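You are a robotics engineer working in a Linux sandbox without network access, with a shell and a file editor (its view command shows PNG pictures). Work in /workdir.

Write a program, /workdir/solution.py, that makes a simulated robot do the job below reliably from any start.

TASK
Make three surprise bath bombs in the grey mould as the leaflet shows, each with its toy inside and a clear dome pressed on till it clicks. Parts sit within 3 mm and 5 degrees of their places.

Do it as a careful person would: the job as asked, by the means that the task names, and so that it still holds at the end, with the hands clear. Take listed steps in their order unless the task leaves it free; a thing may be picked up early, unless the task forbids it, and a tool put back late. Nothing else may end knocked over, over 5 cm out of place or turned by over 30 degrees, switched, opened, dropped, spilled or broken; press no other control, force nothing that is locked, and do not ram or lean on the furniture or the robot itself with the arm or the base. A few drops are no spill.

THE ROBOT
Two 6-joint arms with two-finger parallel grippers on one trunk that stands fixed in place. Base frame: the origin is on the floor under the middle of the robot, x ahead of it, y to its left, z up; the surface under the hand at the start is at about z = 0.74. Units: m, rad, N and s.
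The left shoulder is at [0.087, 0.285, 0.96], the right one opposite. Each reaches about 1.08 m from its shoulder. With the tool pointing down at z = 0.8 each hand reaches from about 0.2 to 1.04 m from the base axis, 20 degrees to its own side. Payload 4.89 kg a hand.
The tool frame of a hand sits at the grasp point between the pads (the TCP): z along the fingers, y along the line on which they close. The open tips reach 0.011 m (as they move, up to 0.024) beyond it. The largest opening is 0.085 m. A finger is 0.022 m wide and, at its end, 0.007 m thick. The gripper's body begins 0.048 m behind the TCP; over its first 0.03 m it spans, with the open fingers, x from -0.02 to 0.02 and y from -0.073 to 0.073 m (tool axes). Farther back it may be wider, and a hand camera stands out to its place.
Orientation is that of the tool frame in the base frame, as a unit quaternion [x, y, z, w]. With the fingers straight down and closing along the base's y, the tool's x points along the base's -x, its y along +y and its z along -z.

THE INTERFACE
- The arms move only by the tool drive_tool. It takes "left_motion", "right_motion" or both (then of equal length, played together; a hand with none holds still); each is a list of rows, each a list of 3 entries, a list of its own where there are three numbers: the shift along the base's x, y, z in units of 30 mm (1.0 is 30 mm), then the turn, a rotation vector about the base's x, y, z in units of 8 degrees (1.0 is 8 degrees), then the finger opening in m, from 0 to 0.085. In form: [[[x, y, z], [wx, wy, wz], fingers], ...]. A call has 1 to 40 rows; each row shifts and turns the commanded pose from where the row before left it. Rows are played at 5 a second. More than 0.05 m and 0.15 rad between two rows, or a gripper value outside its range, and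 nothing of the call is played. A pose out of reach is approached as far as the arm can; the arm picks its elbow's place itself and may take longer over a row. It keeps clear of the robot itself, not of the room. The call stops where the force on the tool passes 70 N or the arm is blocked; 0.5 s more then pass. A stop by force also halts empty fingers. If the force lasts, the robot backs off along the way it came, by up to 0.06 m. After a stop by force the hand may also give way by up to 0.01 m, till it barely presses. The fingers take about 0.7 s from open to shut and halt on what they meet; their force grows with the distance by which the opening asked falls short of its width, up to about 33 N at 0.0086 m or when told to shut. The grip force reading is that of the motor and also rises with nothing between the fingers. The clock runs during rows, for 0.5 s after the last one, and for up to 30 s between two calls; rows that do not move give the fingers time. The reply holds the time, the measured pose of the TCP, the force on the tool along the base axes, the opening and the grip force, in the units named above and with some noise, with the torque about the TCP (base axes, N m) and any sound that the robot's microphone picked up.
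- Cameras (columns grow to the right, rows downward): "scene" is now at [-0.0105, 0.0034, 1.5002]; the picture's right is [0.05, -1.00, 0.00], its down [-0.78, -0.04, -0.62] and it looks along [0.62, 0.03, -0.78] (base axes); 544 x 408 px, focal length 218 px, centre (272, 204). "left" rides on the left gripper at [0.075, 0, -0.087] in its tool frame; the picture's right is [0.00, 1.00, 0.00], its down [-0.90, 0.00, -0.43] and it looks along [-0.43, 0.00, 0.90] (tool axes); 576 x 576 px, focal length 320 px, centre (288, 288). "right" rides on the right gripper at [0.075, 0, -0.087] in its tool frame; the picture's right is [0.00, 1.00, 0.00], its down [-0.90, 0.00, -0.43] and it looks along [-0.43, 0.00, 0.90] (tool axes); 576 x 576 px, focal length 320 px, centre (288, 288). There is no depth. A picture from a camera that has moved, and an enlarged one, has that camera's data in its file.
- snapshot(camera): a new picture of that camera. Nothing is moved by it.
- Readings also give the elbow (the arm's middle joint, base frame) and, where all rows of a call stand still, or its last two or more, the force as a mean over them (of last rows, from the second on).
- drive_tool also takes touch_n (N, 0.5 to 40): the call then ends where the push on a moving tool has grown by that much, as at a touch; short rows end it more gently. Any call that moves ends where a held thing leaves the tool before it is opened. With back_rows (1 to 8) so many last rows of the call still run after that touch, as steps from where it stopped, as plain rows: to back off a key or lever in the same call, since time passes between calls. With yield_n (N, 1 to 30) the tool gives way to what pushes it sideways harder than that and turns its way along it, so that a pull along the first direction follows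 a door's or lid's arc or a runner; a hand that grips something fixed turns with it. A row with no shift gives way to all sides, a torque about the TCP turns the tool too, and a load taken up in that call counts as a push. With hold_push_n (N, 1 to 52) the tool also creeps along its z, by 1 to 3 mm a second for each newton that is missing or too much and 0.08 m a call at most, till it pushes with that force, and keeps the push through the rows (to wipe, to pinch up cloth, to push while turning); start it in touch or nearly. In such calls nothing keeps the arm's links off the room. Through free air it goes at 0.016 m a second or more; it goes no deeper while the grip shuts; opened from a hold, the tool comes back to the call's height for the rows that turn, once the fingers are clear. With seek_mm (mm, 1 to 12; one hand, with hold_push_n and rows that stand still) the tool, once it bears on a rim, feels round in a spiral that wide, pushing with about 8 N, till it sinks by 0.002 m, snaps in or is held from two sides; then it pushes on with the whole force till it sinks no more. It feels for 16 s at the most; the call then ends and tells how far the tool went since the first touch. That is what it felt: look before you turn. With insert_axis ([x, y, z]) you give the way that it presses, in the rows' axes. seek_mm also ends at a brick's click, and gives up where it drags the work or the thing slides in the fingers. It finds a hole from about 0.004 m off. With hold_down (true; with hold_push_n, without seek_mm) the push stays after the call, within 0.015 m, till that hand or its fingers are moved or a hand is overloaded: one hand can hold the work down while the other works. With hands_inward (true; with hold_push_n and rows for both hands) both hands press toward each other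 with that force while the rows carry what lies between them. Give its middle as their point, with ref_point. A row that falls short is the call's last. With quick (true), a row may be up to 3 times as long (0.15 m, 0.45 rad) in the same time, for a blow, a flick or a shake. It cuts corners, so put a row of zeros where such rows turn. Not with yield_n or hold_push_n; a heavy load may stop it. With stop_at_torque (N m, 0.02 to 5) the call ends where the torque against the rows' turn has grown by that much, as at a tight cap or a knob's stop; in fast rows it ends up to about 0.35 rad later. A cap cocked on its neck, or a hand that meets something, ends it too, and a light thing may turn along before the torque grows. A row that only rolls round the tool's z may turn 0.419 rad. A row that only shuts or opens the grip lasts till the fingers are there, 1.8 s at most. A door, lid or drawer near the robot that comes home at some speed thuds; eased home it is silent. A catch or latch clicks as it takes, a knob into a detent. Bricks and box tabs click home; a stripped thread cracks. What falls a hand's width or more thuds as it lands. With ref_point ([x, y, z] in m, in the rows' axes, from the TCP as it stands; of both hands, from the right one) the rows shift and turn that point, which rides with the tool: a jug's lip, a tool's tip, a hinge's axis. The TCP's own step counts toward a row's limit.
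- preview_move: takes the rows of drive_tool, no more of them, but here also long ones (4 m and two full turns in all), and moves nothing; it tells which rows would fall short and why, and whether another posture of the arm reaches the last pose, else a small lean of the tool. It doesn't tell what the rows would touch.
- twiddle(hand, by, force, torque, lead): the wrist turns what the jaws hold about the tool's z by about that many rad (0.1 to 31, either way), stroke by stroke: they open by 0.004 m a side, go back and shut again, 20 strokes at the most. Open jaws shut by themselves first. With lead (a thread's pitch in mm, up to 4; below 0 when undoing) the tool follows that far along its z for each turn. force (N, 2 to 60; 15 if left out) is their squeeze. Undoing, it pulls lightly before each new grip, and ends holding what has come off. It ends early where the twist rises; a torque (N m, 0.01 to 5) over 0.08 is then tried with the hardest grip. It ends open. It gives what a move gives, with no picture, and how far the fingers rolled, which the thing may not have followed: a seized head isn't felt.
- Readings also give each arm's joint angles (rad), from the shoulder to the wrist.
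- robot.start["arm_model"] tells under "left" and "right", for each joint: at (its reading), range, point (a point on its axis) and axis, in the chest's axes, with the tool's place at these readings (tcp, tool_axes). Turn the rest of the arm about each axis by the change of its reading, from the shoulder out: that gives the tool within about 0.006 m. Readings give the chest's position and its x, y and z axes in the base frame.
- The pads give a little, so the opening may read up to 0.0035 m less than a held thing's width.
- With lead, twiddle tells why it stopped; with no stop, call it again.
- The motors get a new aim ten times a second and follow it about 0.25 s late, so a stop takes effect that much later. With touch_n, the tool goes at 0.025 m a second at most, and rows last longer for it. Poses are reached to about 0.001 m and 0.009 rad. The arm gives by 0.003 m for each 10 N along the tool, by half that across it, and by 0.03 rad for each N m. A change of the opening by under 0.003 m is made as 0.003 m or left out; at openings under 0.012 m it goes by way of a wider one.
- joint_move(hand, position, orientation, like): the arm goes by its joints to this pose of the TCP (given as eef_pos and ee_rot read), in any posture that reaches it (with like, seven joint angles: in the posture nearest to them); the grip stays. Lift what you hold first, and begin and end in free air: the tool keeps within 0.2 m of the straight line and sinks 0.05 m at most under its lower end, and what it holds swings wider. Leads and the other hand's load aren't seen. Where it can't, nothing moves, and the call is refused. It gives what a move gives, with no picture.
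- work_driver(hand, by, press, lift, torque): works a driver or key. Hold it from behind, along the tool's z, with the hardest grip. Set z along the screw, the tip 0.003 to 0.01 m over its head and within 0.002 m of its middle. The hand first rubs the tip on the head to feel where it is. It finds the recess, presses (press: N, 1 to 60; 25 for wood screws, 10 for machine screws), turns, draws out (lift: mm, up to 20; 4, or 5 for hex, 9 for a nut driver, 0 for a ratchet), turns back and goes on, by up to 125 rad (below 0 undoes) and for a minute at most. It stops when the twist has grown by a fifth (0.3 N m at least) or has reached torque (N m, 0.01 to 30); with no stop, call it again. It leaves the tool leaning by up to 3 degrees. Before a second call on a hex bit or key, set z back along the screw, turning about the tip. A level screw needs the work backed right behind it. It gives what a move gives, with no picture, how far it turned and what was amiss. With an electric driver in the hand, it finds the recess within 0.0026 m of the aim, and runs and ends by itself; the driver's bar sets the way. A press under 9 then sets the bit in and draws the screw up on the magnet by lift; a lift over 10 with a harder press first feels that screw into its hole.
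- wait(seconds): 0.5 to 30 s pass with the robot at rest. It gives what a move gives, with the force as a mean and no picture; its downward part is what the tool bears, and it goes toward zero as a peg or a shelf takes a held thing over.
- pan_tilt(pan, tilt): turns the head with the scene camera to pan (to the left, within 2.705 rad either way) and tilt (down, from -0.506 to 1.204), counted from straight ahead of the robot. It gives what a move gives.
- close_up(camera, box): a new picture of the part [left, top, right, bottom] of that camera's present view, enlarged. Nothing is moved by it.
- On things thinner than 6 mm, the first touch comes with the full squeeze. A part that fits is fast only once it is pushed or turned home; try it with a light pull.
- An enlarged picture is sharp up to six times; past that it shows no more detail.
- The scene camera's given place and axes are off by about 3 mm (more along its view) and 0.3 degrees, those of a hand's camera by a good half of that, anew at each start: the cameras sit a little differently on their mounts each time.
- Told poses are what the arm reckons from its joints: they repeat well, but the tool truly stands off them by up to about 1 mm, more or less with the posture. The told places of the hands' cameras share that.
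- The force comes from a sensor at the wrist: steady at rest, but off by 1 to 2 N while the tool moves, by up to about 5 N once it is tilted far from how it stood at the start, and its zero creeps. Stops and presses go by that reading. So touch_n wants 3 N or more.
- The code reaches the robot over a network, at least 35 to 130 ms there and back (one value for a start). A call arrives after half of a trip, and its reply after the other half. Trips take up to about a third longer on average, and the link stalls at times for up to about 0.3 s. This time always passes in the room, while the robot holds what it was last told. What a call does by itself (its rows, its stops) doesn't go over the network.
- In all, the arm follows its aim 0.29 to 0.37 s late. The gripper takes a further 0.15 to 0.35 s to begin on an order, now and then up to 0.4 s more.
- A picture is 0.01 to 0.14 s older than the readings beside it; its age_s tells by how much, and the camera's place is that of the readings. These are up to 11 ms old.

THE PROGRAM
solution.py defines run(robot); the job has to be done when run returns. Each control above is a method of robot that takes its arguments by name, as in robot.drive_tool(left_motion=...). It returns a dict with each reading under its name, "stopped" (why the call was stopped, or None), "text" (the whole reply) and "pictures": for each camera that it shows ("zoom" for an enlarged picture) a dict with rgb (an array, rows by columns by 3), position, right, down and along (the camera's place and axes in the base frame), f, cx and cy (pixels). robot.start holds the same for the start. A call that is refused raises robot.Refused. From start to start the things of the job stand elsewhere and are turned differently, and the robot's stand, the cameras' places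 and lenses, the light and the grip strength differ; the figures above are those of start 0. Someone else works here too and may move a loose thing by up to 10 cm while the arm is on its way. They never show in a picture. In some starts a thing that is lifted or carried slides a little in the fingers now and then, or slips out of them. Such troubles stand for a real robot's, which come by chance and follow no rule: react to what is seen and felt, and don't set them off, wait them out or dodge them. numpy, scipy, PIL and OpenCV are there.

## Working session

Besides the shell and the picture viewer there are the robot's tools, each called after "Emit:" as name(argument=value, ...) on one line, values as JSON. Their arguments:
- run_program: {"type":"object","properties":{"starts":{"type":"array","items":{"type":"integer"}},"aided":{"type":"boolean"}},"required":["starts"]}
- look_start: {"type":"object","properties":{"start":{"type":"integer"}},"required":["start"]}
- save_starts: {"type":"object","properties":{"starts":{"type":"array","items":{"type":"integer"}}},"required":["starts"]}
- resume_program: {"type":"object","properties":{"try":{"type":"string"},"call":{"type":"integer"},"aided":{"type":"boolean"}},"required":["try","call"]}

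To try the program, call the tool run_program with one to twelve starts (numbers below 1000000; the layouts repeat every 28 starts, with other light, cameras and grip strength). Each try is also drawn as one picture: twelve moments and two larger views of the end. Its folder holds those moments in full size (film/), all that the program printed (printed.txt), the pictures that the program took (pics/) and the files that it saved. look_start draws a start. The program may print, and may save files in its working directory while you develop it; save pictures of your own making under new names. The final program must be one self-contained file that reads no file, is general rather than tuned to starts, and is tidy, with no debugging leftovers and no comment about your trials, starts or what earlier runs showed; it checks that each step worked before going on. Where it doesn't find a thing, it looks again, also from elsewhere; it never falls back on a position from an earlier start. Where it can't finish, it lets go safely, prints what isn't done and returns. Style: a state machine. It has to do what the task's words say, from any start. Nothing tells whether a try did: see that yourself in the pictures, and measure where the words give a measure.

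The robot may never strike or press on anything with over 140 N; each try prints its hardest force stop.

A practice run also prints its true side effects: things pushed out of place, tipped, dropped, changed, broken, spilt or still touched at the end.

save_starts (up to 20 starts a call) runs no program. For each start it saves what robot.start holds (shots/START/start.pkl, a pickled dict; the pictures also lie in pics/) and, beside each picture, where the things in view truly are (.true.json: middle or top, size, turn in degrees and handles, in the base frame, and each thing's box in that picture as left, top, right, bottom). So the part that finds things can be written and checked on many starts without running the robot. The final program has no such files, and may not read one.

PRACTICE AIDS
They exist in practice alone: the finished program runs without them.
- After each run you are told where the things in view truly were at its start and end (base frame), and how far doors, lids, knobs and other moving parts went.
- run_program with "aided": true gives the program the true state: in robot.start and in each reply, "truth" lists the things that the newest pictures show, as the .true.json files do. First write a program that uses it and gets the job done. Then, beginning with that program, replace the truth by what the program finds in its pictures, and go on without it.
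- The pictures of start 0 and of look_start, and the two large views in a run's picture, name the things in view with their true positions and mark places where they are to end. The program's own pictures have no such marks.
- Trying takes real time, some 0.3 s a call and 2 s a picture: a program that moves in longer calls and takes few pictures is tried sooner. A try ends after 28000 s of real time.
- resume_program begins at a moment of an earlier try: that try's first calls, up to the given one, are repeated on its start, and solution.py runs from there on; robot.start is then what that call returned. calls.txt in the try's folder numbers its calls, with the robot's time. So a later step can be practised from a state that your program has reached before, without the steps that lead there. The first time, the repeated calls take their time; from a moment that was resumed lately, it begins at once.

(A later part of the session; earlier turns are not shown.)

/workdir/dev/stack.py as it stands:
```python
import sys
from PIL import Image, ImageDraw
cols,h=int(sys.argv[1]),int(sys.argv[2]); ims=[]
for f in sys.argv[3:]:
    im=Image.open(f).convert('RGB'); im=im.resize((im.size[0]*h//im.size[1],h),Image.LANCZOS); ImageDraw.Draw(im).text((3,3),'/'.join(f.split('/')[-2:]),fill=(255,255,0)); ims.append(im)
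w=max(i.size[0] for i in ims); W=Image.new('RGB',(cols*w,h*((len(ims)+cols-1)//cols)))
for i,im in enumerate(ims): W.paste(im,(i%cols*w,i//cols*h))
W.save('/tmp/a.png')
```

Emit:
run_program(starts=[56,63,64,66,67,68,69,84,85,86,87,88], aided=true)

```text
start 56: the program ran to its end; ended at 898 s after 452 calls; force stops 0; side effects: none; picture: runs/033_start56/film.png
truly, at the start (base frame, m): three cup mould middle [0.651, -0.006, 0.749], turned -86.0 degrees; lower shell middle [0.542, 0.122, 0.754], turned -133.0 degrees; tiny toy duck middle [0.626, -0.146, 0.752], turned -80.0 degrees; upper shell middle [0.681, 0.301, 0.759], turned -163.0 degrees; lower shell middle [0.564, 0.36, 0.761], turned -87.0 degrees; tiny toy fish middle [0.717, -0.272, 0.758], turned -16.0 degrees; upper shell middle [0.645, 0.227, 0.759], turned 24.0 degrees; lower shell middle [0.567, 0.2, 0.761], turned 35.0 degrees; tiny toy frog middle [0.647, -0.382, 0.758], turned -95.0 degrees; upper shell middle [0.689, 0.373, 0.759], turned 169.0 degrees; mould dome middle [0.539, -0.143, 0.769], turned -153.0 degrees; mould dome middle [0.551, -0.294, 0.773], turned -121.0 degrees; mould dome middle [0.701, -0.407, 0.773], turned -7.0 degrees; shell board middle [0.613, 0.277, 0.744], turned -87.0 degrees; toy and dome board middle [0.62, -0.305, 0.744], turned -90.0 degrees; leaflet middle [0.832, -0.01, 0.873], turned -90.0 degrees
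truly, at the end (base frame, m): three cup mould middle [0.651, -0.006, 0.749], turned -86.0 degrees; lower shell middle [0.653, 0.073, 0.761], turned -176.0 degrees; upper shell middle [0.652, 0.073, 0.783], turned 136.0 degrees; lower shell middle [0.657, -0.005, 0.761], turned -115.0 degrees; upper shell middle [0.657, -0.005, 0.783], turned -1.0 degrees; lower shell middle [0.663, -0.085, 0.761], turned 23.0 degrees; upper shell middle [0.663, -0.086, 0.783], turned 130.0 degrees; mould dome middle [0.657, -0.005, 0.777], turned -136.0 degrees; mould dome middle [0.662, -0.085, 0.777], turned -90.0 degrees; toy and dome board middle [0.62, -0.305, 0.744], turned -90.0 degrees; shell board middle [0.613, 0.277, 0.744], turned -87.0 degrees
truly, parts that move: kitchen scale tare button slides from 0 (shut) to 2 (open) mm: -0 at the start, -0 to -0 on the way, -0 at the end; lamp button slides from 0 (shut) to 2 (open) mm: -0 at the start, -0 to -0 on the way, -0 at the end
113 blue lower shell: the grip missed
898 All three bath bombs are made.
real 619 s

start 63: the program ran to its end; ended at 825 s after 391 calls; force stops 0; side effects: none; picture: runs/033_start63/film.png
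truly, at the start (base frame, m): three cup mould middle [0.673, -0.053, 0.749], turned 82.0 degrees; lower shell middle [0.576, 0.15, 0.761], turned -103.0 degrees; tiny toy duck middle [0.587, -0.361, 0.758], turned 134.0 degrees; upper shell middle [0.683, 0.22, 0.759], turned -19.0 degrees; lower shell middle [0.625, 0.32, 0.761], turned -90.0 degrees; tiny toy fish middle [0.603, -0.308, 0.758], turned 10.0 degrees; upper shell middle [0.715, 0.15, 0.759], turned -90.0 degrees; lower shell middle [0.592, 0.232, 0.761], turned 167.0 degrees; tiny toy frog middle [0.561, -0.284, 0.758], turned 114.0 degrees; upper shell middle [0.727, 0.306, 0.759], turned -144.0 degrees; mould dome middle [0.676, -0.243, 0.773], turned -39.0 degrees; mould dome middle [0.672, -0.341, 0.773], turned -51.0 degrees; mould dome middle [0.707, -0.444, 0.773], turned -171.0 degrees; kitchen scale tare button middle [0.817, 0.34, 0.759], slid to -0.0 (shut 0.0, open 0.002); toy and dome board middle [0.656, -0.354, 0.744], turned -92.0 degrees; shell board middle [0.67, 0.235, 0.744], turned -90.0 degrees
truly, at the end (base frame, m): three cup mould middle [0.672, -0.054, 0.749], turned 83.0 degrees; lower shell middle [0.656, -0.133, 0.761], turned -127.0 degrees; upper shell middle [0.656, -0.133, 0.783], turned -55.0 degrees; lower shell middle [0.666, -0.052, 0.761], turned -97.0 degrees; upper shell middle [0.666, -0.052, 0.783], turned -97.0 degrees; lower shell middle [0.676, 0.027, 0.761], turned 144.0 degrees; upper shell middle [0.675, 0.027, 0.783], turned -165.0 degrees; mould dome middle [0.666, -0.053, 0.777], turned -24.0 degrees; mould dome middle [0.675, 0.026, 0.777], turned -2.0 degrees; mould dome middle [0.656, -0.132, 0.777], turned -134.0 degrees; toy and dome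 board middle [0.656, -0.354, 0.744], turned -92.0 degrees
truly, parts that move: kitchen scale tare button slides from 0 (shut) to 2 (open) mm: -0 at the start, -0 to -0 on the way, -0 at the end
137 blue lower shell: it slipped out
825 All three bath bombs are made.
real 589 s

start 64: the program ran to its end; ended at 716 s after 360 calls; force stops 0; side effects: none; picture: runs/033_start64/film.png
truly, at the start (base frame, m): three cup mould middle [0.527, 0.053, 0.749], turned -98.0 degrees; lower shell middle [0.51, 0.266, 0.761], turned -94.0 degrees; tiny toy duck middle [0.457, -0.343, 0.75], turned 69.0 degrees; upper shell middle [0.585, 0.349, 0.759], turned -30.0 degrees; lower shell middle [0.503, 0.433, 0.761], turned -180.0 degrees; tiny toy fish middle [0.479, -0.234, 0.758], turned 138.0 degrees; upper shell middle [0.6, 0.259, 0.759], turned -94.0 degrees; lower shell middle [0.516, 0.351, 0.761], turned -94.0 degrees; tiny toy frog middle [0.455, -0.121, 0.75], turned -99.0 degrees; upper shell middle [0.583, 0.431, 0.759], turned 111.0 degrees; mould dome middle [0.525, -0.142, 0.773], turned -11.0 degrees; mould dome middle [0.61, -0.255, 0.773], turned -90.0 degrees; mould dome middle [0.594, -0.337, 0.773], turned -177.0 degrees; shell board middle [0.561, 0.347, 0.744], turned -94.0 degrees; kitchen scale tare button middle [0.717, 0.44, 0.759], slid to -0.0 (shut 0.0, open 0.002); leaflet middle [0.782, 0.04, 0.873], turned -90.0 degrees
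truly, at the end (base frame, m): three cup mould middle [0.525, 0.054, 0.749], turned -97.0 degrees; lower shell middle [0.541, 0.133, 0.761], turned -116.0 degrees; upper shell middle [0.541, 0.133, 0.783], turned -56.0 degrees; lower shell middle [0.531, 0.053, 0.761], turned 128.0 degrees; upper shell middle [0.531, 0.054, 0.783], turned -118.0 degrees; lower shell middle [0.521, -0.027, 0.761], turned -146.0 degrees; upper shell middle [0.521, -0.027, 0.783], turned 58.0 degrees; mould dome middle [0.54, 0.133, 0.777], turned 12.0 degrees; mould dome middle [0.522, -0.026, 0.777], turned -78.0 degrees; mould dome middle [0.531, 0.053, 0.777], turned -125.0 degrees; shell board middle [0.561, 0.347, 0.744], turned -94.0 degrees; toy and dome board middle [0.57, -0.255, 0.744], turned -90.0 degrees; measuring jug middle [0.765, -0.375, 0.812], turned -90.0 degrees
truly, parts that move: kitchen scale tare button slides from 0 (shut) to 2 (open) mm: -0 at the start, -0 to -0 on the way, -0 at the end
716 All three bath bombs are made.
real 511 s

start 66: the program ran to its end; ended at 755 s after 360 calls; force stops 0; side effects: none; picture: runs/033_start66/film.png
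truly, at the start (base frame, m): three cup mould middle [0.625, -0.081, 0.749], turned 90.0 degrees; lower shell middle [0.575, 0.15, 0.761], turned -90.0 degrees; tiny toy duck middle [0.599, -0.377, 0.758], turned 139.0 degrees; upper shell middle [0.663, 0.172, 0.759], turned 176.0 degrees; lower shell middle [0.521, 0.334, 0.761], turned -48.0 degrees; tiny toy fish middle [0.562, -0.334, 0.758], turned 73.0 degrees; upper shell middle [0.664, 0.091, 0.757], turned -126.0 degrees; lower shell middle [0.563, 0.219, 0.761], turned 163.0 degrees; tiny toy frog middle [0.552, -0.398, 0.758], turned -166.0 degrees; upper shell middle [0.665, 0.32, 0.759], turned -90.0 degrees; mould dome middle [0.66, -0.267, 0.773], turned -90.0 degrees; mould dome middle [0.66, -0.355, 0.773], turned -90.0 degrees; mould dome middle [0.668, -0.456, 0.773], turned -58.0 degrees; shell board middle [0.62, 0.235, 0.744], turned -90.0 degrees; toy and dome board middle [0.62, -0.355, 0.744], turned -90.0 degrees; measuring jug middle [0.815, -0.475, 0.812], turned -90.0 degrees
truly, at the end (base frame, m): three cup mould middle [0.623, -0.081, 0.749], turned 91.0 degrees; lower shell middle [0.618, -0.162, 0.761], turned -87.0 degrees; upper shell middle [0.619, -0.161, 0.783], turned 178.0 degrees; lower shell middle [0.617, -0.081, 0.761], turned -74.0 degrees; upper shell middle [0.618, -0.08, 0.783], turned -98.0 degrees; lower shell middle [0.617, 0.0, 0.761], turned 134.0 degrees; upper shell middle [0.616, 0.0, 0.783], turned -121.0 degrees; mould dome middle [0.617, -0.081, 0.777], turned -59.0 degrees; mould dome middle [0.616, -0.001, 0.777], turned -45.0 degrees; mould dome middle [0.618, -0.161, 0.777], turned -15.0 degrees; toy and dome board middle [0.62, -0.355, 0.744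], turned -90.0 degrees; shell board middle [0.62, 0.235, 0.744], turned -90.0 degrees
truly, parts that move: kitchen scale tare button slides from 0 (shut) to 2 (open) mm: -0 at the start, -0 to -0 on the way, -0 at the end
755 All three bath bombs are made.
real 542 s

start 67: the program ran to its end; ended at 610 s after 312 calls; force stops 0; side effects: none; picture: runs/033_start67/film.png
truly, at the start (base frame, m): three cup mould middle [0.714, -0.009, 0.749], turned -91.0 degrees; lower shell middle [0.593, 0.196, 0.761], turned 79.0 degrees; tiny toy duck middle [0.589, -0.405, 0.758], turned -57.0 degrees; upper shell middle [0.741, 0.276, 0.759], turned -30.0 degrees; lower shell middle [0.625, 0.37, 0.761], turned -90.0 degrees; tiny toy fish middle [0.781, -0.262, 0.75], turned -69.0 degrees; upper shell middle [0.694, 0.182, 0.759], turned 8.0 degrees; lower shell middle [0.574, 0.278, 0.761], turned -69.0 degrees; tiny toy frog middle [0.586, -0.14, 0.75], turned -175.0 degrees; upper shell middle [0.715, 0.37, 0.759], turned -90.0 degrees; mould dome middle [0.656, -0.187, 0.773], turned -6.0 degrees; mould dome middle [0.71, -0.305, 0.773], turned -90.0 degrees; mould dome middle [0.606, -0.328, 0.773], turned -177.0 degrees; toy and dome board middle [0.67, -0.305, 0.744], turned -90.0 degrees; kitchen scale tare button middle [0.817, 0.39, 0.759], slid to -0.0 (shut 0.0, open 0.002); shell board middle [0.67, 0.285, 0.744], turned -90.0 degrees
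truly, at the end (base frame, m): three cup mould middle [0.714, -0.009, 0.749], turned -91.0 degrees; lower shell middle [0.722, 0.072, 0.761], turned 77.0 degrees; upper shell middle [0.722, 0.072, 0.783], turned -47.0 degrees; lower shell middle [0.72, -0.008, 0.761], turned -121.0 degrees; tiny toy fish middle [0.781, -0.262, 0.75], turned -69.0 degrees; upper shell middle [0.694, 0.182, 0.759], turned 8.0 degrees; lower shell middle [0.718, -0.088, 0.761], turned -103.0 degrees; upper shell middle [0.719, -0.088, 0.783], turned -121.0 degrees; mould dome middle [0.721, 0.071, 0.777], turned 13.0 degrees; mould dome middle [0.718, -0.089, 0.777], turned -62.0 degrees; mould dome middle [0.606, -0.328, 0.773], turned -177.0 degrees; toy and dome board middle [0.67, -0.305, 0.744], turned -90.0 degrees; shell board middle [0.67, 0.285, 0.744], turned -90.0 degrees
truly, parts that move: kitchen scale tare button slides from 0 (shut) to 2 (open) mm: -0 at the start, -0 to -0 on the way, -0 at the end
263 fish: no room for the hand
271 fish: no room for the hand
278 fish: no room for the hand
285 fish: no room for the hand
292 fish: no room for the hand
300 fish: no room for the hand
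307 fish: no room for the hand
610 Not done: fish, yellow upper shell, dome for the blue cup
real 440 s

start 68: the program ran to its end; ended at 644 s after 363 calls; force stops 0; side effects: none; picture: runs/033_start68/film.png
truly, at the start (base frame, m): three cup mould middle [0.704, -0.102, 0.749], turned -84.0 degrees; lower shell middle [0.634, 0.081, 0.761], turned -156.0 degrees; upper shell middle [0.715, 0.185, 0.759], turned -90.0 degrees; lower shell middle [0.577, 0.283, 0.761], turned -162.0 degrees; tiny toy fish middle [0.546, -0.512, 0.748], turned 95.0 degrees; upper shell middle [0.734, 0.123, 0.759], turned -3.0 degrees; lower shell middle [0.603, 0.187, 0.761], turned -84.0 degrees; tiny toy frog middle [0.696, -0.34, 0.758], turned 109.0 degrees; upper shell middle [0.715, 0.27, 0.759], turned -90.0 degrees; mould dome middle [0.585, -0.249, 0.769], turned 140.0 degrees; mould dome middle [0.601, -0.384, 0.773], turned 99.0 degrees; mould dome middle [0.648, -0.503, 0.773], turned 98.0 degrees; shell board middle [0.67, 0.185, 0.744], turned -90.0 degrees; toy and dome board middle [0.67, -0.405, 0.744], turned -90.0 degrees; kitchen scale tare button middle [0.817, 0.29, 0.759], slid to -0.0 (shut 0.0, open 0.002)
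truly, at the end (base frame, m): three cup mould middle [0.704, -0.102, 0.749], turned -84.0 degrees; lower shell middle [0.701, -0.022, 0.761], turned -166.0 degrees; upper shell middle [0.701, -0.023, 0.783], turned -84.0 degrees; lower shell middle [0.71, -0.102, 0.761], turned 175.0 degrees; tiny toy fish middle [0.563, -0.518, 0.75], turned 87.0 degrees; upper shell middle [0.734, 0.123, 0.759], turned -3.0 degrees; lower shell middle [0.718, -0.181, 0.761], turned -109.0 degrees; upper shell middle [0.718, -0.181, 0.783], turned -129.0 degrees; mould dome middle [0.702, -0.022, 0.777], turned 173.0 degrees; mould dome middle [0.719, -0.181, 0.777], turned 177.0 degrees; toy and dome board middle [0.673, -0.405, 0.744], turned -89.0 degrees
truly, parts that move: kitchen scale tare button slides from 0 (shut) to 2 (open) mm: -0 at the start, -0 to -0 on the way, -0 at the end
306 fish: the grip missed
334 fish: the grip missed
346 fish: out of reach
353 fish: out of reach
360 fish: out of reach
367 fish: out of reach
374 fish: out of reach
644 Not done: fish, yellow upper shell, dome for the blue cup
real 462 s

start 69: the program ran to its end; ended at 888 s after 419 calls; force stops 0; side effects: none; picture: runs/033_start69/film.png
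truly, at the start (base frame, m): three cup mould middle [0.603, -0.016, 0.749], turned -93.0 degrees; lower shell middle [0.493, 0.203, 0.761], turned -71.0 degrees; tiny toy duck middle [0.46, -0.287, 0.758], turned 119.0 degrees; upper shell middle [0.478, 0.126, 0.752], turned -78.0 degrees; lower shell middle [0.535, 0.357, 0.761], turned -179.0 degrees; tiny toy fish middle [0.686, -0.295, 0.75], turned -62.0 degrees; upper shell middle [0.614, 0.15, 0.759], turned 91.0 degrees; lower shell middle [0.525, 0.285, 0.761], turned -90.0 degrees; tiny toy frog middle [0.455, -0.163, 0.75], turned 141.0 degrees; upper shell middle [0.633, 0.231, 0.759], turned -52.0 degrees; mould dome middle [0.572, -0.212, 0.773], turned 84.0 degrees; mould dome middle [0.517, -0.311, 0.773], turned -175.0 degrees; mould dome middle [0.603, -0.327, 0.773], turned 4.0 degrees; shell board middle [0.57, 0.285, 0.744], turned -90.0 degrees; toy and dome board middle [0.558, -0.336, 0.744], turned -89.0 degrees; measuring jug middle [0.765, -0.425, 0.812], turned -90.0 degrees
truly, at the end (base frame, m): three cup mould middle [0.601, -0.015, 0.749], turned -94.0 degrees; lower shell middle [0.612, 0.065, 0.761], turned -71.0 degrees; upper shell middle [0.613, 0.065, 0.783], turned -19.0 degrees; lower shell middle [0.608, -0.015, 0.761], turned 117.0 degrees; upper shell middle [0.608, -0.015, 0.783], turned 129.0 degrees; lower shell middle [0.602, -0.096, 0.761], turned -153.0 degrees; upper shell middle [0.602, -0.096, 0.783], turned -89.0 degrees; mould dome middle [0.602, -0.095, 0.777], turned 101.0 degrees; mould dome middle [0.607, -0.015, 0.777], turned 32.0 degrees; toy and dome board middle [0.558, -0.336, 0.744], turned -89.0 degrees; shell board middle [0.57, 0.285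, 0.744], turned -90.0 degrees; measuring jug middle [0.765, -0.425, 0.812], turned -90.0 degrees
truly, parts that move: kitchen scale tare button slides from 0 (shut) to 2 (open) mm: -0 at the start, -0 to -0 on the way, -0 at the end
179 green lower shell: it slipped out
323 fish: the grip missed
888 All three bath bombs are made.
real 638 s

start 84: the program ran to its end; ended at 831 s after 383 calls; force stops 0; side effects: none; picture: runs/033_start84/film.png
truly, at the start (base frame, m): three cup mould middle [0.651, -0.006, 0.749], turned -86.0 degrees; lower shell middle [0.542, 0.122, 0.754], turned -133.0 degrees; tiny toy duck middle [0.626, -0.146, 0.752], turned -80.0 degrees; upper shell middle [0.681, 0.301, 0.759], turned -163.0 degrees; lower shell middle [0.564, 0.36, 0.761], turned -87.0 degrees; tiny toy fish middle [0.717, -0.272, 0.758], turned -16.0 degrees; upper shell middle [0.645, 0.227, 0.759], turned 24.0 degrees; lower shell middle [0.567, 0.2, 0.761], turned 35.0 degrees; tiny toy frog middle [0.647, -0.382, 0.758], turned -95.0 degrees; upper shell middle [0.689, 0.373, 0.759], turned 169.0 degrees; mould dome middle [0.539, -0.143, 0.769], turned -153.0 degrees; mould dome middle [0.551, -0.294, 0.773], turned -121.0 degrees; mould dome middle [0.701, -0.407, 0.773], turned -7.0 degrees; measuring jug middle [0.815, -0.425, 0.812], turned -90.0 degrees; toy and dome board middle [0.62, -0.305, 0.744], turned -90.0 degrees; shell board middle [0.613, 0.277, 0.744], turned -87.0 degrees
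truly, at the end (base frame, m): three cup mould middle [0.651, -0.005, 0.749], turned -86.0 degrees; lower shell middle [0.652, 0.074, 0.761], turned -114.0 degrees; tiny toy duck middle [0.626, -0.146, 0.752], turned -80.0 degrees; upper shell middle [0.681, 0.301, 0.759], turned -163.0 degrees; lower shell middle [0.658, -0.004, 0.761], turned -32.0 degrees; upper shell middle [0.658, -0.003, 0.783], turned -3.0 degrees; lower shell middle [0.663, -0.085, 0.761], turned 23.0 degrees; upper shell middle [0.663, -0.085, 0.783], turned 113.0 degrees; mould dome middle [0.662, -0.085, 0.777], turned -145.0 degrees; mould dome middle [0.657, -0.005, 0.777], turned -92.0 degrees; toy and dome board middle [0.62, -0.305, 0.744], turned -90.0 degrees; shell board middle [0.613, 0.277, 0.744], turned -87.0 degrees
truly, parts that move: kitchen scale tare button slides from 0 (shut) to 2 (open) mm: -0 at the start, -0 to -0 on the way, -0 at the end
125 blue lower shell: it slipped out
264 duck: what was seen is not the part
318 duck: not found
334 duck: what was seen is not the part
389 duck: not found
511 frog: it slipped out
831 Not done: duck, white upper shell, dome for the pink cup
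real 597 s

start 85: the program ran to its end; ended at 750 s after 368 calls; force stops 0; side effects: none; picture: runs/033_start85/film.png
truly, at the start (base frame, m): three cup mould middle [0.62, 0.031, 0.749], turned -89.0 degrees; lower shell middle [0.615, 0.338, 0.761], turned 45.0 degrees; tiny toy duck middle [0.472, -0.181, 0.758], turned -75.0 degrees; upper shell middle [0.498, 0.17, 0.752], turned -124.0 degrees; lower shell middle [0.483, 0.428, 0.761], turned -14.0 degrees; tiny toy fish middle [0.635, -0.13, 0.758], turned 127.0 degrees; upper shell middle [0.599, 0.226, 0.759], turned -75.0 degrees; lower shell middle [0.486, 0.306, 0.761], turned 150.0 degrees; tiny toy frog middle [0.475, -0.314, 0.758], turned 104.0 degrees; upper shell middle [0.636, 0.424, 0.759], turned -114.0 degrees; mould dome middle [0.46, -0.117, 0.769], turned 102.0 degrees; mould dome middle [0.635, -0.239, 0.773], turned 163.0 degrees; mould dome middle [0.61, -0.343, 0.773], turned -90.0 degrees; toy and dome board middle [0.57, -0.255, 0.744], turned -90.0 degrees; kitchen scale tare button middle [0.717, 0.44, 0.759], slid to -0.0 (shut 0.0, open 0.002); shell board middle [0.565, 0.338, 0.744], turned -90.0 degrees
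truly, at the end (base frame, m): three cup mould middle [0.618, 0.031, 0.749], turned -88.0 degrees; lower shell middle [0.621, 0.112, 0.761], turned 32.0 degrees; upper shell middle [0.621, 0.112, 0.783], turned -75.0 degrees; lower shell middle [0.624, 0.031, 0.761], turned -57.0 degrees; upper shell middle [0.624, 0.031, 0.783], turned -87.0 degrees; lower shell middle [0.628, -0.05, 0.761], turned 122.0 degrees; upper shell middle [0.628, -0.05, 0.783], turned -155.0 degrees; mould dome middle [0.627, -0.049, 0.777], turned 109.0 degrees; mould dome middle [0.624, 0.031, 0.777], turned -166.0 degrees; shell board middle [0.565, 0.338, 0.744], turned -90.0 degrees; toy and dome board middle [0.57, -0.255, 0.744], turned -90.0 degrees; measuring jug middle [0.765, -0.375, 0.812], turned -90.0 degrees
truly, parts that move: kitchen scale tare button slides from 0 (shut) to 2 (open) mm: -0 at the start, -0 to -0 on the way, -0 at the end
62 pink lower shell: it has been moved
750 All three bath bombs are made.
real 547 s

start 86: the program ran to its end; ended at 799 s after 416 calls; force stops 0; side effects: none; picture: runs/033_start86/film.png
truly, at the start (base frame, m): three cup mould middle [0.543, -0.018, 0.749], turned -84.0 degrees; lower shell middle [0.476, 0.187, 0.761], turned -90.0 degrees; tiny toy duck middle [0.625, -0.321, 0.752], turned 3.0 degrees; upper shell middle [0.578, 0.29, 0.759], turned 122.0 degrees; lower shell middle [0.534, 0.373, 0.761], turned 38.0 degrees; tiny toy fish middle [0.482, -0.379, 0.758], turned -118.0 degrees; upper shell middle [0.561, 0.184, 0.759], turned -172.0 degrees; lower shell middle [0.495, 0.294, 0.761], turned -76.0 degrees; tiny toy frog middle [0.464, -0.208, 0.758], turned -81.0 degrees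; upper shell middle [0.426, 0.128, 0.752], turned -42.0 degrees; mould dome middle [0.526, -0.207, 0.773], turned 95.0 degrees; mould dome middle [0.466, -0.305, 0.773], turned 165.0 degrees; mould dome middle [0.554, -0.406, 0.773], turned -86.0 degrees; kitchen scale tare button middle [0.667, 0.39, 0.759], slid to -0.0 (shut 0.0, open 0.002); shell board middle [0.498, 0.286, 0.744], turned -90.0 degrees; kitchen scale middle [0.753, 0.445, 0.749], turned -90.0 degrees
truly, at the end (base frame, m): three cup mould middle [0.543, -0.018, 0.749], turned -84.0 degrees; lower shell middle [0.54, 0.063, 0.761], turned -100.0 degrees; upper shell middle [0.541, 0.063, 0.783], turned 96.0 degrees; lower shell middle [0.549, -0.016, 0.761], turned -3.0 degrees; upper shell middle [0.548, -0.016, 0.783], turned 177.0 degrees; lower shell middle [0.557, -0.096, 0.761], turned -115.0 degrees; upper shell middle [0.557, -0.096, 0.783], turned -31.0 degrees; mould dome middle [0.557, -0.096, 0.777], turned 128.0 degrees; mould dome middle [0.541, 0.063, 0.777], turned -161.0 degrees; mould dome middle [0.549, -0.017, 0.777], turned -35.0 degrees; toy and dome board middle [0.508, -0.321, 0.744], turned -86.0 degrees; shell board middle [0.498, 0.286, 0.744], turned -90.0 degrees; measuring jug middle [0.715, -0.425, 0.812], turned -90.0 degrees
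truly, parts that move: kitchen scale tare button slides from 0 (shut) to 2 (open) mm: -0 at the start, -0 to -0 on the way, -0 at the end
563 purple upper shell: it slipped out
799 All three bath bombs are made.
real 579 s

start 87: the program ran to its end; ended at 921 s after 450 calls; force stops 0; side effects: none; picture: runs/033_start87/film.png
truly, at the start (base frame, m): three cup mould middle [0.629, -0.038, 0.749], turned -90.0 degrees; lower shell middle [0.567, 0.164, 0.761], turned -92.0 degrees; tiny toy duck middle [0.561, -0.415, 0.758], turned 27.0 degrees; upper shell middle [0.707, 0.25, 0.759], turned -126.0 degrees; lower shell middle [0.557, 0.317, 0.761], turned -101.0 degrees; tiny toy fish middle [0.5, -0.458, 0.748], turned 144.0 degrees; upper shell middle [0.665, 0.154, 0.759], turned 75.0 degrees; lower shell middle [0.57, 0.249, 0.761], turned -92.0 degrees; tiny toy frog middle [0.711, -0.441, 0.758], turned 113.0 degrees; upper shell middle [0.663, 0.331, 0.759], turned -92.0 degrees; mould dome middle [0.537, -0.29, 0.773], turned -41.0 degrees; mould dome middle [0.677, -0.36, 0.773], turned 58.0 degrees; mould dome middle [0.669, -0.245, 0.773], turned 172.0 degrees; shell board middle [0.615, 0.247, 0.744], turned -92.0 degrees; kitchen scale tare button middle [0.767, 0.34, 0.759], slid to -0.0 (shut 0.0, open 0.002); leaflet middle [0.832, -0.06, 0.873], turned -90.0 degrees
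truly, at the end (base frame, m): three cup mould middle [0.628, -0.038, 0.749], turned -89.0 degrees; lower shell middle [0.633, 0.043, 0.761], turned -90.0 degrees; upper shell middle [0.634, 0.043, 0.783], turned -136.0 degrees; lower shell middle [0.634, -0.037, 0.761], turned -97.0 degrees; upper shell middle [0.634, -0.037, 0.783], turned 61.0 degrees; lower shell middle [0.635, -0.119, 0.761], turned -122.0 degrees; upper shell middle [0.635, -0.119, 0.783], turned -122.0 degrees; mould dome middle [0.635, -0.118, 0.777], turned -15.0 degrees; mould dome middle [0.634, -0.038, 0.777], turned 104.0 degrees; mould dome middle [0.633, 0.042, 0.777], turned -159.0 degrees; toy and dome board middle [0.617, -0.363, 0.744], turned -89.0 degrees; shell board middle [0.615, 0.247, 0.744], turned -92.0 degrees
truly, parts that move: kitchen scale tare button slides from 0 (shut) to 2 (open) mm: -0 at the start, -0 to -0 on the way, -0 at the end; mould lid turns from 0 (shut) to 172 (open) degrees: -0 at the start, -0 to -0 on the way, -0 at the end
283 fish: the grip missed
353 fish: the grip missed
921 All three bath bombs are made.
real 642 s

start 88: the program ran to its end; ended at 13 s after 12 calls; force stops 0; side effects: none; picture: runs/033_start88/film.png
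truly, at the start (base frame, m): three cup mould middle [0.657, -0.004, 0.749], turned 119.0 degrees; lower shell middle [0.625, 0.2, 0.761], turned -90.0 degrees; tiny toy duck middle [0.731, -0.186, 0.758], turned -117.0 degrees; upper shell middle [0.763, 0.271, 0.759], turned 35.0 degrees; lower shell middle [0.59, 0.382, 0.761], turned 62.0 degrees; tiny toy fish middle [0.645, -0.253, 0.758], turned -2.0 degrees; upper shell middle [0.715, 0.2, 0.759], turned -90.0 degrees; lower shell middle [0.674, 0.293, 0.761], turned 67.0 degrees; tiny toy frog middle [0.566, -0.217, 0.758], turned 116.0 degrees; upper shell middle [0.703, 0.378, 0.759], turned 148.0 degrees; mould dome middle [0.539, -0.286, 0.768], turned -105.0 degrees; mould dome middle [0.751, -0.316, 0.773], turned -91.0 degrees; mould dome middle [0.702, -0.391, 0.773], turned -91.0 degrees; shell board middle [0.67, 0.285, 0.744], turned -90.0 degrees; kitchen scale tare button middle [0.817, 0.39, 0.759], slid to -0.0 (shut 0.0, open 0.002); toy and dome board middle [0.664, -0.303, 0.744], turned -91.0 degrees
truly, at the end (base frame, m): three cup mould middle [0.657, -0.004, 0.749], turned 119.0 degrees; lower shell middle [0.625, 0.2, 0.761], turned -90.0 degrees; tiny toy duck middle [0.731, -0.186, 0.758], turned -117.0 degrees; upper shell middle [0.763, 0.271, 0.759], turned 35.0 degrees; lower shell middle [0.59, 0.382, 0.761], turned 62.0 degrees; tiny toy fish middle [0.645, -0.253, 0.758], turned -2.0 degrees; upper shell middle [0.715, 0.2, 0.759], turned -90.0 degrees; lower shell middle [0.674, 0.293, 0.761], turned 67.0 degrees; tiny toy frog middle [0.566, -0.217, 0.758], turned 116.0 degrees; upper shell middle [0.703, 0.378, 0.759], turned 148.0 degrees; mould dome middle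 [0.539, -0.286, 0.768], turned -105.0 degrees; mould dome middle [0.751, -0.316, 0.773], turned -91.0 degrees; mould dome middle [0.702, -0.391, 0.773], turned -91.0 degrees; toy and dome board middle [0.664, -0.303, 0.744], turned -91.0 degrees; shell board middle [0.67, 0.285, 0.744], turned -90.0 degrees; kitchen scale tare button middle [0.817, 0.39, 0.759], slid to -0.0 (shut 0.0, open 0.002)
truly, parts that move: kitchen scale tare button slides from 0 (shut) to 2 (open) mm: -0 at the start, -0 to -0 on the way, -0 at the end
13 survey: the boards and the mould are not to be seen
13 Not done: everything
real 22 s
```

```bash
cd /workdir; cat runs/033_start88/log.txt | cut -c1-150; ls runs/033_start88/pics; python3 dev/stack.py 4 420 runs/033_start88/pics/{002_left,004_right,006_left,008_right}.png runs/033_start84/f0{3,4}*_locate.jpg; cut -c1-170 runs/033_start84/log.txt | awk '($1>=215 && $1<=340)' | grep -v RECOVER
```

```text
   0 #0 SURVEY  
   3 #4    fit f001 Board [ 658.9 -306.   740. ] t0.0 y-1.2 s0.98 
   8 #8    fit f002 Board [ 658.8 -305.5  740. ] t0.0 y-1.2 s0.97 
  13 #12    fit f003 Board [ 658.7 -305.9  740. ] t0.0 y-1.2 s0.97 
  13 #12 PRINT survey: the boards and the mould are not to be seen
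  13 #12 FINISH  
  13 #12 PRINT Not done: everything
000_left.json
000_left.png
000_right.json
000_right.png
000_scene.json
000_scene.png
002_left.json
002_left.png
004_right.json
004_right.png
007_left.json
007_left.png
009_right.json
009_right.png
011_left.json
011_left.png
014_right.json
014_right.png
 215 #105    fit f025 Mould [650.4  -5.2 740. ] t0.0 y-86.2 s0.97 err [-0.6  0.8 -0.3] true t0 y-86.0
 215 #106    fit f026 Round [ 687.5 -100.2  813.2] t0.3 y-11.0 s0.90 err [-0.5 -0.2 -0. ] true t0 y23.0
 215 #106    fit f027 Round [ 687.5 -100.2  813.3] t0.2 y-11.3 s0.89 err [-0.6 -0.2  0.1] true t0 y23.0
 215 #106 SET_IN green lower shell w 47.3
 215 #106    goal [662.  -84.4 781.9] aside [0. 0.] lean 0.2 held [ 0.1 -0.4 34.4] planned [ 0.   0.  34.3]
 221 #108    drive [662.  -84.1 789.5] F [-0.1, 0.3, -0.7] w 47.3  
 225 #109    drive [662.3 -84.7 781.9] F [0.4, 0.1, 0.4] w 47.3 stopped in row 16 (left hand): the force on the tool changed by as much as was asked; the commanded pose n
 229 #111 CHECK green lower shell w 59.8
 233 #114    fit f028 Mould [650.2  -5.4 740. ] t0.0 y-86.4 s0.98 err [-0.8  0.6 -0.3] true t0 y-86.0
 233 #115    fit f029 Round [662.  -85.2 747.4] t0.2 y-115.7 s0.91 err [-1.1 -0.2  0.2] true t0 y23.0
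 233 #115    off [ 0.7 -0.3 -0.1] 0.0 0.2 cam [-1.2 -1.   4.5] [('lower', 761, 0)]
 239 #116 LOCATE duck w 85.1
 248 #120    fit f030 Toy [ 629.8 -145.6  736.7] t1.4 y-116.9 s0.51 err [ 3.8  0.6 -4.8] true t123 y-80.0
 248 #120 LOCATE duck w 85.1
 248 #120 SEARCH duck w 85.1
 264 #126    fit f031 Toy [ 629.6 -145.8  736.9] t4.1 y-119.2 s0.56 err [ 4.3  0.5 -4.7] true t123 y-80.0
 264 #126 PRINT duck: what was seen is not the part
 264 #126 LOCATE duck w 85.1
 264 #126 SEARCH duck w 85.1
 318 #144 PRINT duck: not found
 318 #144 LOCATE duck w 85.1
 318 #144 SEARCH duck w 85.1
 334 #150    fit f032 Toy [ 629.4 -146.   738.3] t5.5 y-99.9 s0.52 err [ 2.6  0.7 -3.2] true t123 y-80.0
 334 #150 PRINT duck: what was seen is not the part
 334 #150 LOCATE duck w 85.1
 334 #150 SEARCH duck w 85.1Traceback (most recent call last):
  File "/workdir/dev/stack.py", line 5, in <module>
    im=Image.open(f).convert('RGB'); im=im.resize((im.size[0]*h//im.size[1],h),Image.LANCZOS); ImageDraw.Draw(im).text((3,3),'/'.join(f.split('/')[-2:]),fill=(255,255,0)); ims.append(im)
       ~~~~~~~~~~^^^
    fp = builtins.open(filename, "rb")
FileNotFoundError: [Errno 2] No such file or directory: 'runs/033_start88/pics/006_left.png'
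```

```bash
cd /workdir; python3 dev/stack.py 2 420 runs/033_start84/f030* runs/033_start84/f032*; cp /tmp/a.png /tmp/b.png;  python3 dev/stack.py 3 520 runs/033_start88/pics/{002_left,004_right,000_scene}.png; python3 -c "
from PIL import Image
a,b=Image.open('/tmp/a.png'),Image.open('/tmp/b.png'); W=Image.new('RGB',(max(a.size[0],b.size[0]),a.size[1]+b.size[1])); W.paste(a,(0,0)); W.paste(b,(0,a.size[1])); W.save('/tmp/a.png')"
```

```text
(no output)
```

View /tmp/a.png

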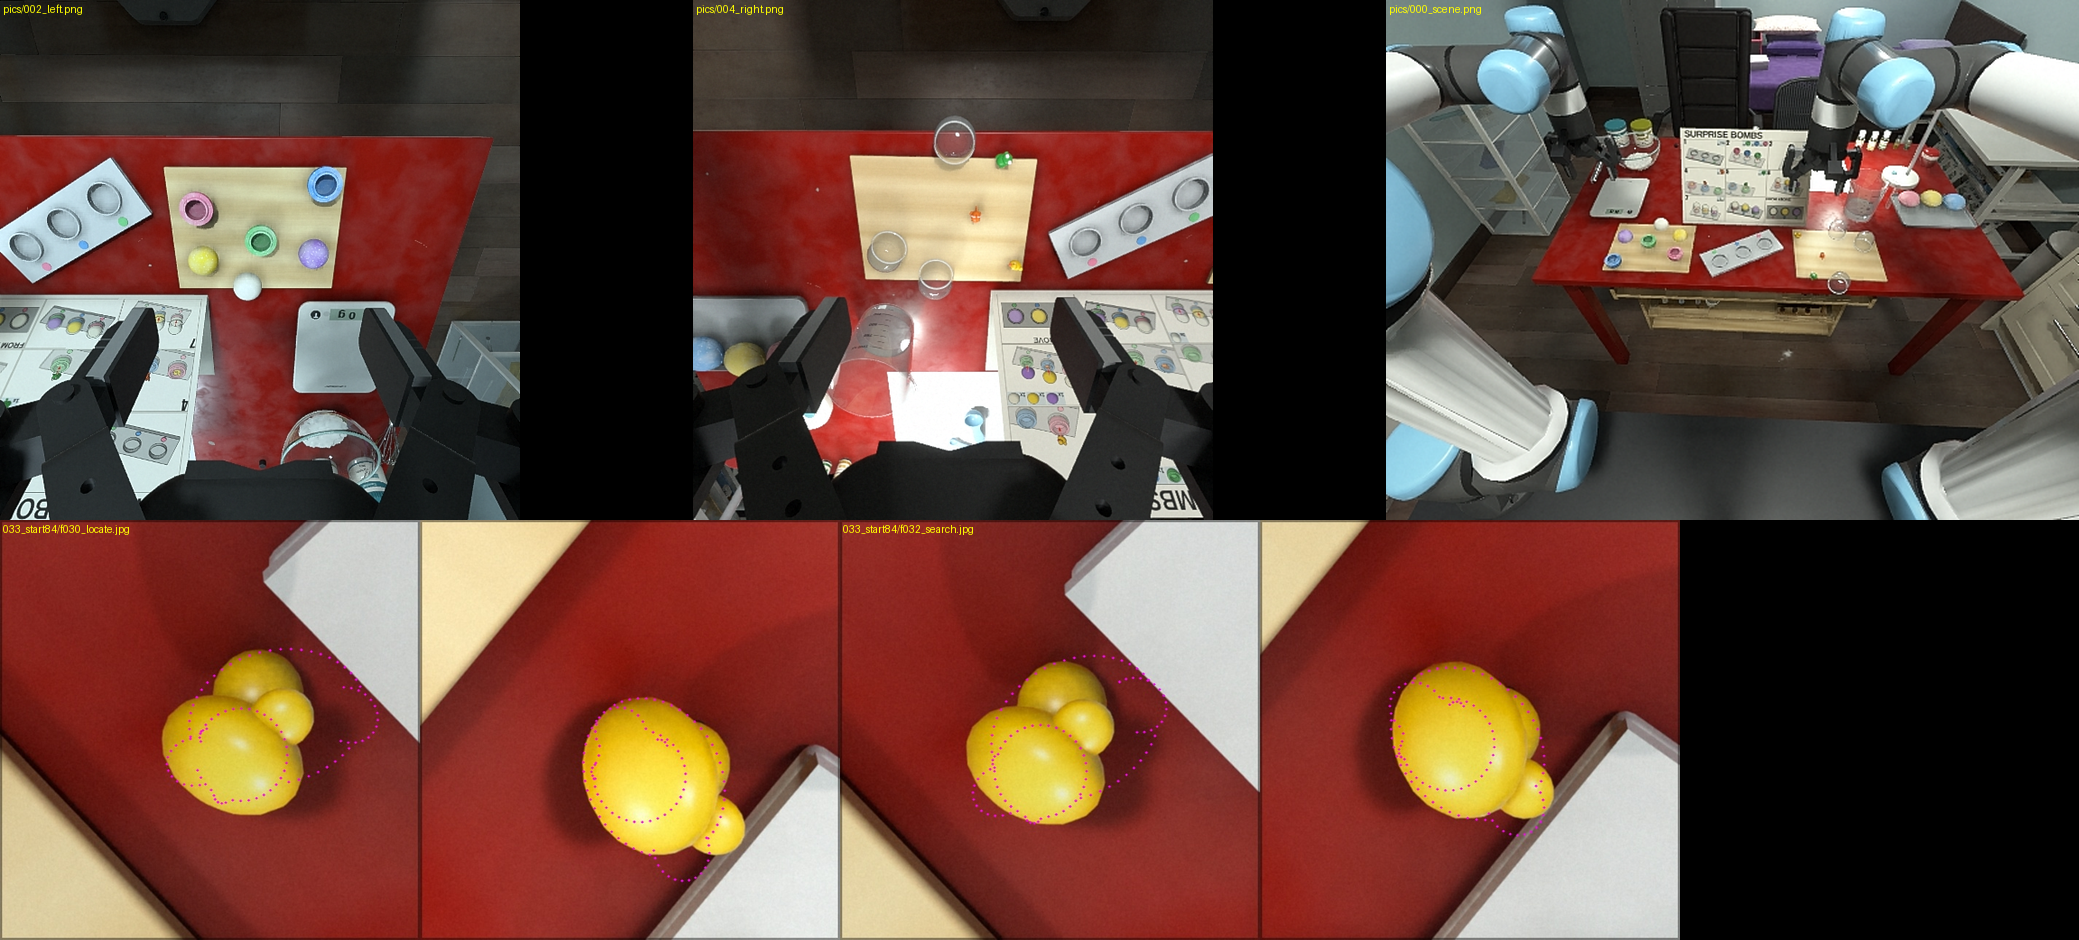

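Emit:
save_starts(starts=[112,113,114,115,116,117,118,119,120,121,122,123,124,125,140,141,142,143,144,145])

```text
shots/112: start.pkl, pics/000_scene.true.json, pics/000_right.true.json, pics/000_left.true.json
shots/113: start.pkl, pics/000_scene.true.json, pics/000_right.true.json, pics/000_left.true.json
shots/114: start.pkl, pics/000_scene.true.json, pics/000_right.true.json, pics/000_left.true.json
shots/115: start.pkl, pics/000_scene.true.json, pics/000_right.true.json, pics/000_left.true.json
shots/116: start.pkl, pics/000_scene.true.json, pics/000_right.true.json, pics/000_left.true.json
shots/117: start.pkl, pics/000_scene.true.json, pics/000_right.true.json, pics/000_left.true.json
shots/118: start.pkl, pics/000_scene.true.json, pics/000_right.true.json, pics/000_left.true.json
shots/119: start.pkl, pics/000_scene.true.json, pics/000_right.true.json, pics/000_left.true.json
shots/120: start.pkl, pics/000_scene.true.json, pics/000_right.true.json, pics/000_left.true.json
shots/121: start.pkl, pics/000_scene.true.json, pics/000_right.true.json, pics/000_left.true.json
shots/122: start.pkl, pics/000_scene.true.json, pics/000_right.true.json, pics/000_left.true.json
shots/123: start.pkl, pics/000_scene.true.json, pics/000_right.true.json, pics/000_left.true.json
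shots/124: start.pkl, pics/000_scene.true.json, pics/000_right.true.json, pics/000_left.true.json
shots/125: start.pkl, pics/000_scene.true.json, pics/000_right.true.json, pics/000_left.true.json
shots/140: start.pkl, pics/000_scene.true.json, pics/000_right.true.json, pics/000_left.true.json
shots/141: start.pkl, pics/000_scene.true.json, pics/000_right.true.json, pics/000_left.true.json
shots/142: start.pkl, pics/000_scene.true.json, pics/000_right.true.json, pics/000_left.true.json
shots/143: start.pkl, pics/000_scene.true.json, pics/000_right.true.json, pics/000_left.true.json
shots/144: start.pkl, pics/000_scene.true.json, pics/000_right.true.json, pics/000_left.true.json
shots/145: start.pkl, pics/000_scene.true.json, pics/000_right.true.json, pics/000_left.true.json
```

Emit:
save_starts(starts=[146,147,148,149,150,151,152,153,168,169,170,171,172,173,174,175,176,177,178,179])

```text
shots/146: start.pkl, pics/000_scene.true.json, pics/000_right.true.json, pics/000_left.true.json
shots/147: start.pkl, pics/000_scene.true.json, pics/000_right.true.json, pics/000_left.true.json
shots/148: start.pkl, pics/000_scene.true.json, pics/000_right.true.json, pics/000_left.true.json
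shots/149: start.pkl, pics/000_scene.true.json, pics/000_right.true.json, pics/000_left.true.json
shots/150: start.pkl, pics/000_scene.true.json, pics/000_right.true.json, pics/000_left.true.json
shots/151: start.pkl, pics/000_scene.true.json, pics/000_right.true.json, pics/000_left.true.json
shots/152: start.pkl, pics/000_scene.true.json, pics/000_right.true.json, pics/000_left.true.json
shots/153: start.pkl, pics/000_scene.true.json, pics/000_right.true.json, pics/000_left.true.json
shots/168: start.pkl, pics/000_scene.true.json, pics/000_right.true.json, pics/000_left.true.json
shots/169: start.pkl, pics/000_scene.true.json, pics/000_right.true.json, pics/000_left.true.json
shots/170: start.pkl, pics/000_scene.true.json, pics/000_right.true.json, pics/000_left.true.json
shots/171: start.pkl, pics/000_scene.true.json, pics/000_right.true.json, pics/000_left.true.json
shots/172: start.pkl, pics/000_scene.true.json, pics/000_right.true.json, pics/000_left.true.json
shots/173: start.pkl, pics/000_scene.true.json, pics/000_right.true.json, pics/000_left.true.json
shots/174: start.pkl, pics/000_scene.true.json, pics/000_right.true.json, pics/000_left.true.json
shots/175: start.pkl, pics/000_scene.true.json, pics/000_right.true.json, pics/000_left.true.json
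shots/176: start.pkl, pics/000_scene.true.json, pics/000_right.true.json, pics/000_left.true.json
shots/177: start.pkl, pics/000_scene.true.json, pics/000_right.true.json, pics/000_left.true.json
shots/178: start.pkl, pics/000_scene.true.json, pics/000_right.true.json, pics/000_left.true.json
shots/179: start.pkl, pics/000_scene.true.json, pics/000_right.true.json, pics/000_left.true.json
```

Emit:
save_starts(starts=[180,181,196,197,198,199,200,201,202,203,204,205,206,207,208,209,88,84,66,56])

```text
shots/180: start.pkl, pics/000_scene.true.json, pics/000_right.true.json, pics/000_left.true.json
shots/181: start.pkl, pics/000_scene.true.json, pics/000_right.true.json, pics/000_left.true.json
shots/196: start.pkl, pics/000_scene.true.json, pics/000_right.true.json, pics/000_left.true.json
shots/197: start.pkl, pics/000_scene.true.json, pics/000_right.true.json, pics/000_left.true.json
shots/198: start.pkl, pics/000_scene.true.json, pics/000_right.true.json, pics/000_left.true.json
shots/199: start.pkl, pics/000_scene.true.json, pics/000_right.true.json, pics/000_left.true.json
shots/200: start.pkl, pics/000_scene.true.json, pics/000_right.true.json, pics/000_left.true.json
shots/201: start.pkl, pics/000_scene.true.json, pics/000_right.true.json, pics/000_left.true.json
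shots/202: start.pkl, pics/000_scene.true.json, pics/000_right.true.json, pics/000_left.true.json
shots/203: start.pkl, pics/000_scene.true.json, pics/000_right.true.json, pics/000_left.true.json
shots/204: start.pkl, pics/000_scene.true.json, pics/000_right.true.json, pics/000_left.true.json
shots/205: start.pkl, pics/000_scene.true.json, pics/000_right.true.json, pics/000_left.true.json
shots/206: start.pkl, pics/000_scene.true.json, pics/000_right.true.json, pics/000_left.true.json
shots/207: start.pkl, pics/000_scene.true.json, pics/000_right.true.json, pics/000_left.true.json
shots/208: start.pkl, pics/000_scene.true.json, pics/000_right.true.json, pics/000_left.true.json
shots/209: start.pkl, pics/000_scene.true.json, pics/000_right.true.json, pics/000_left.true.json
shots/88: start.pkl, pics/000_scene.true.json, pics/000_right.true.json, pics/000_left.true.json
shots/84: start.pkl, pics/000_scene.true.json, pics/000_right.true.json, pics/000_left.true.json
shots/66: start.pkl, pics/000_scene.true.json, pics/000_right.true.json, pics/000_left.true.json
shots/56: start.pkl, pics/000_scene.true.json, pics/000_right.true.json, pics/000_left.true.json
```

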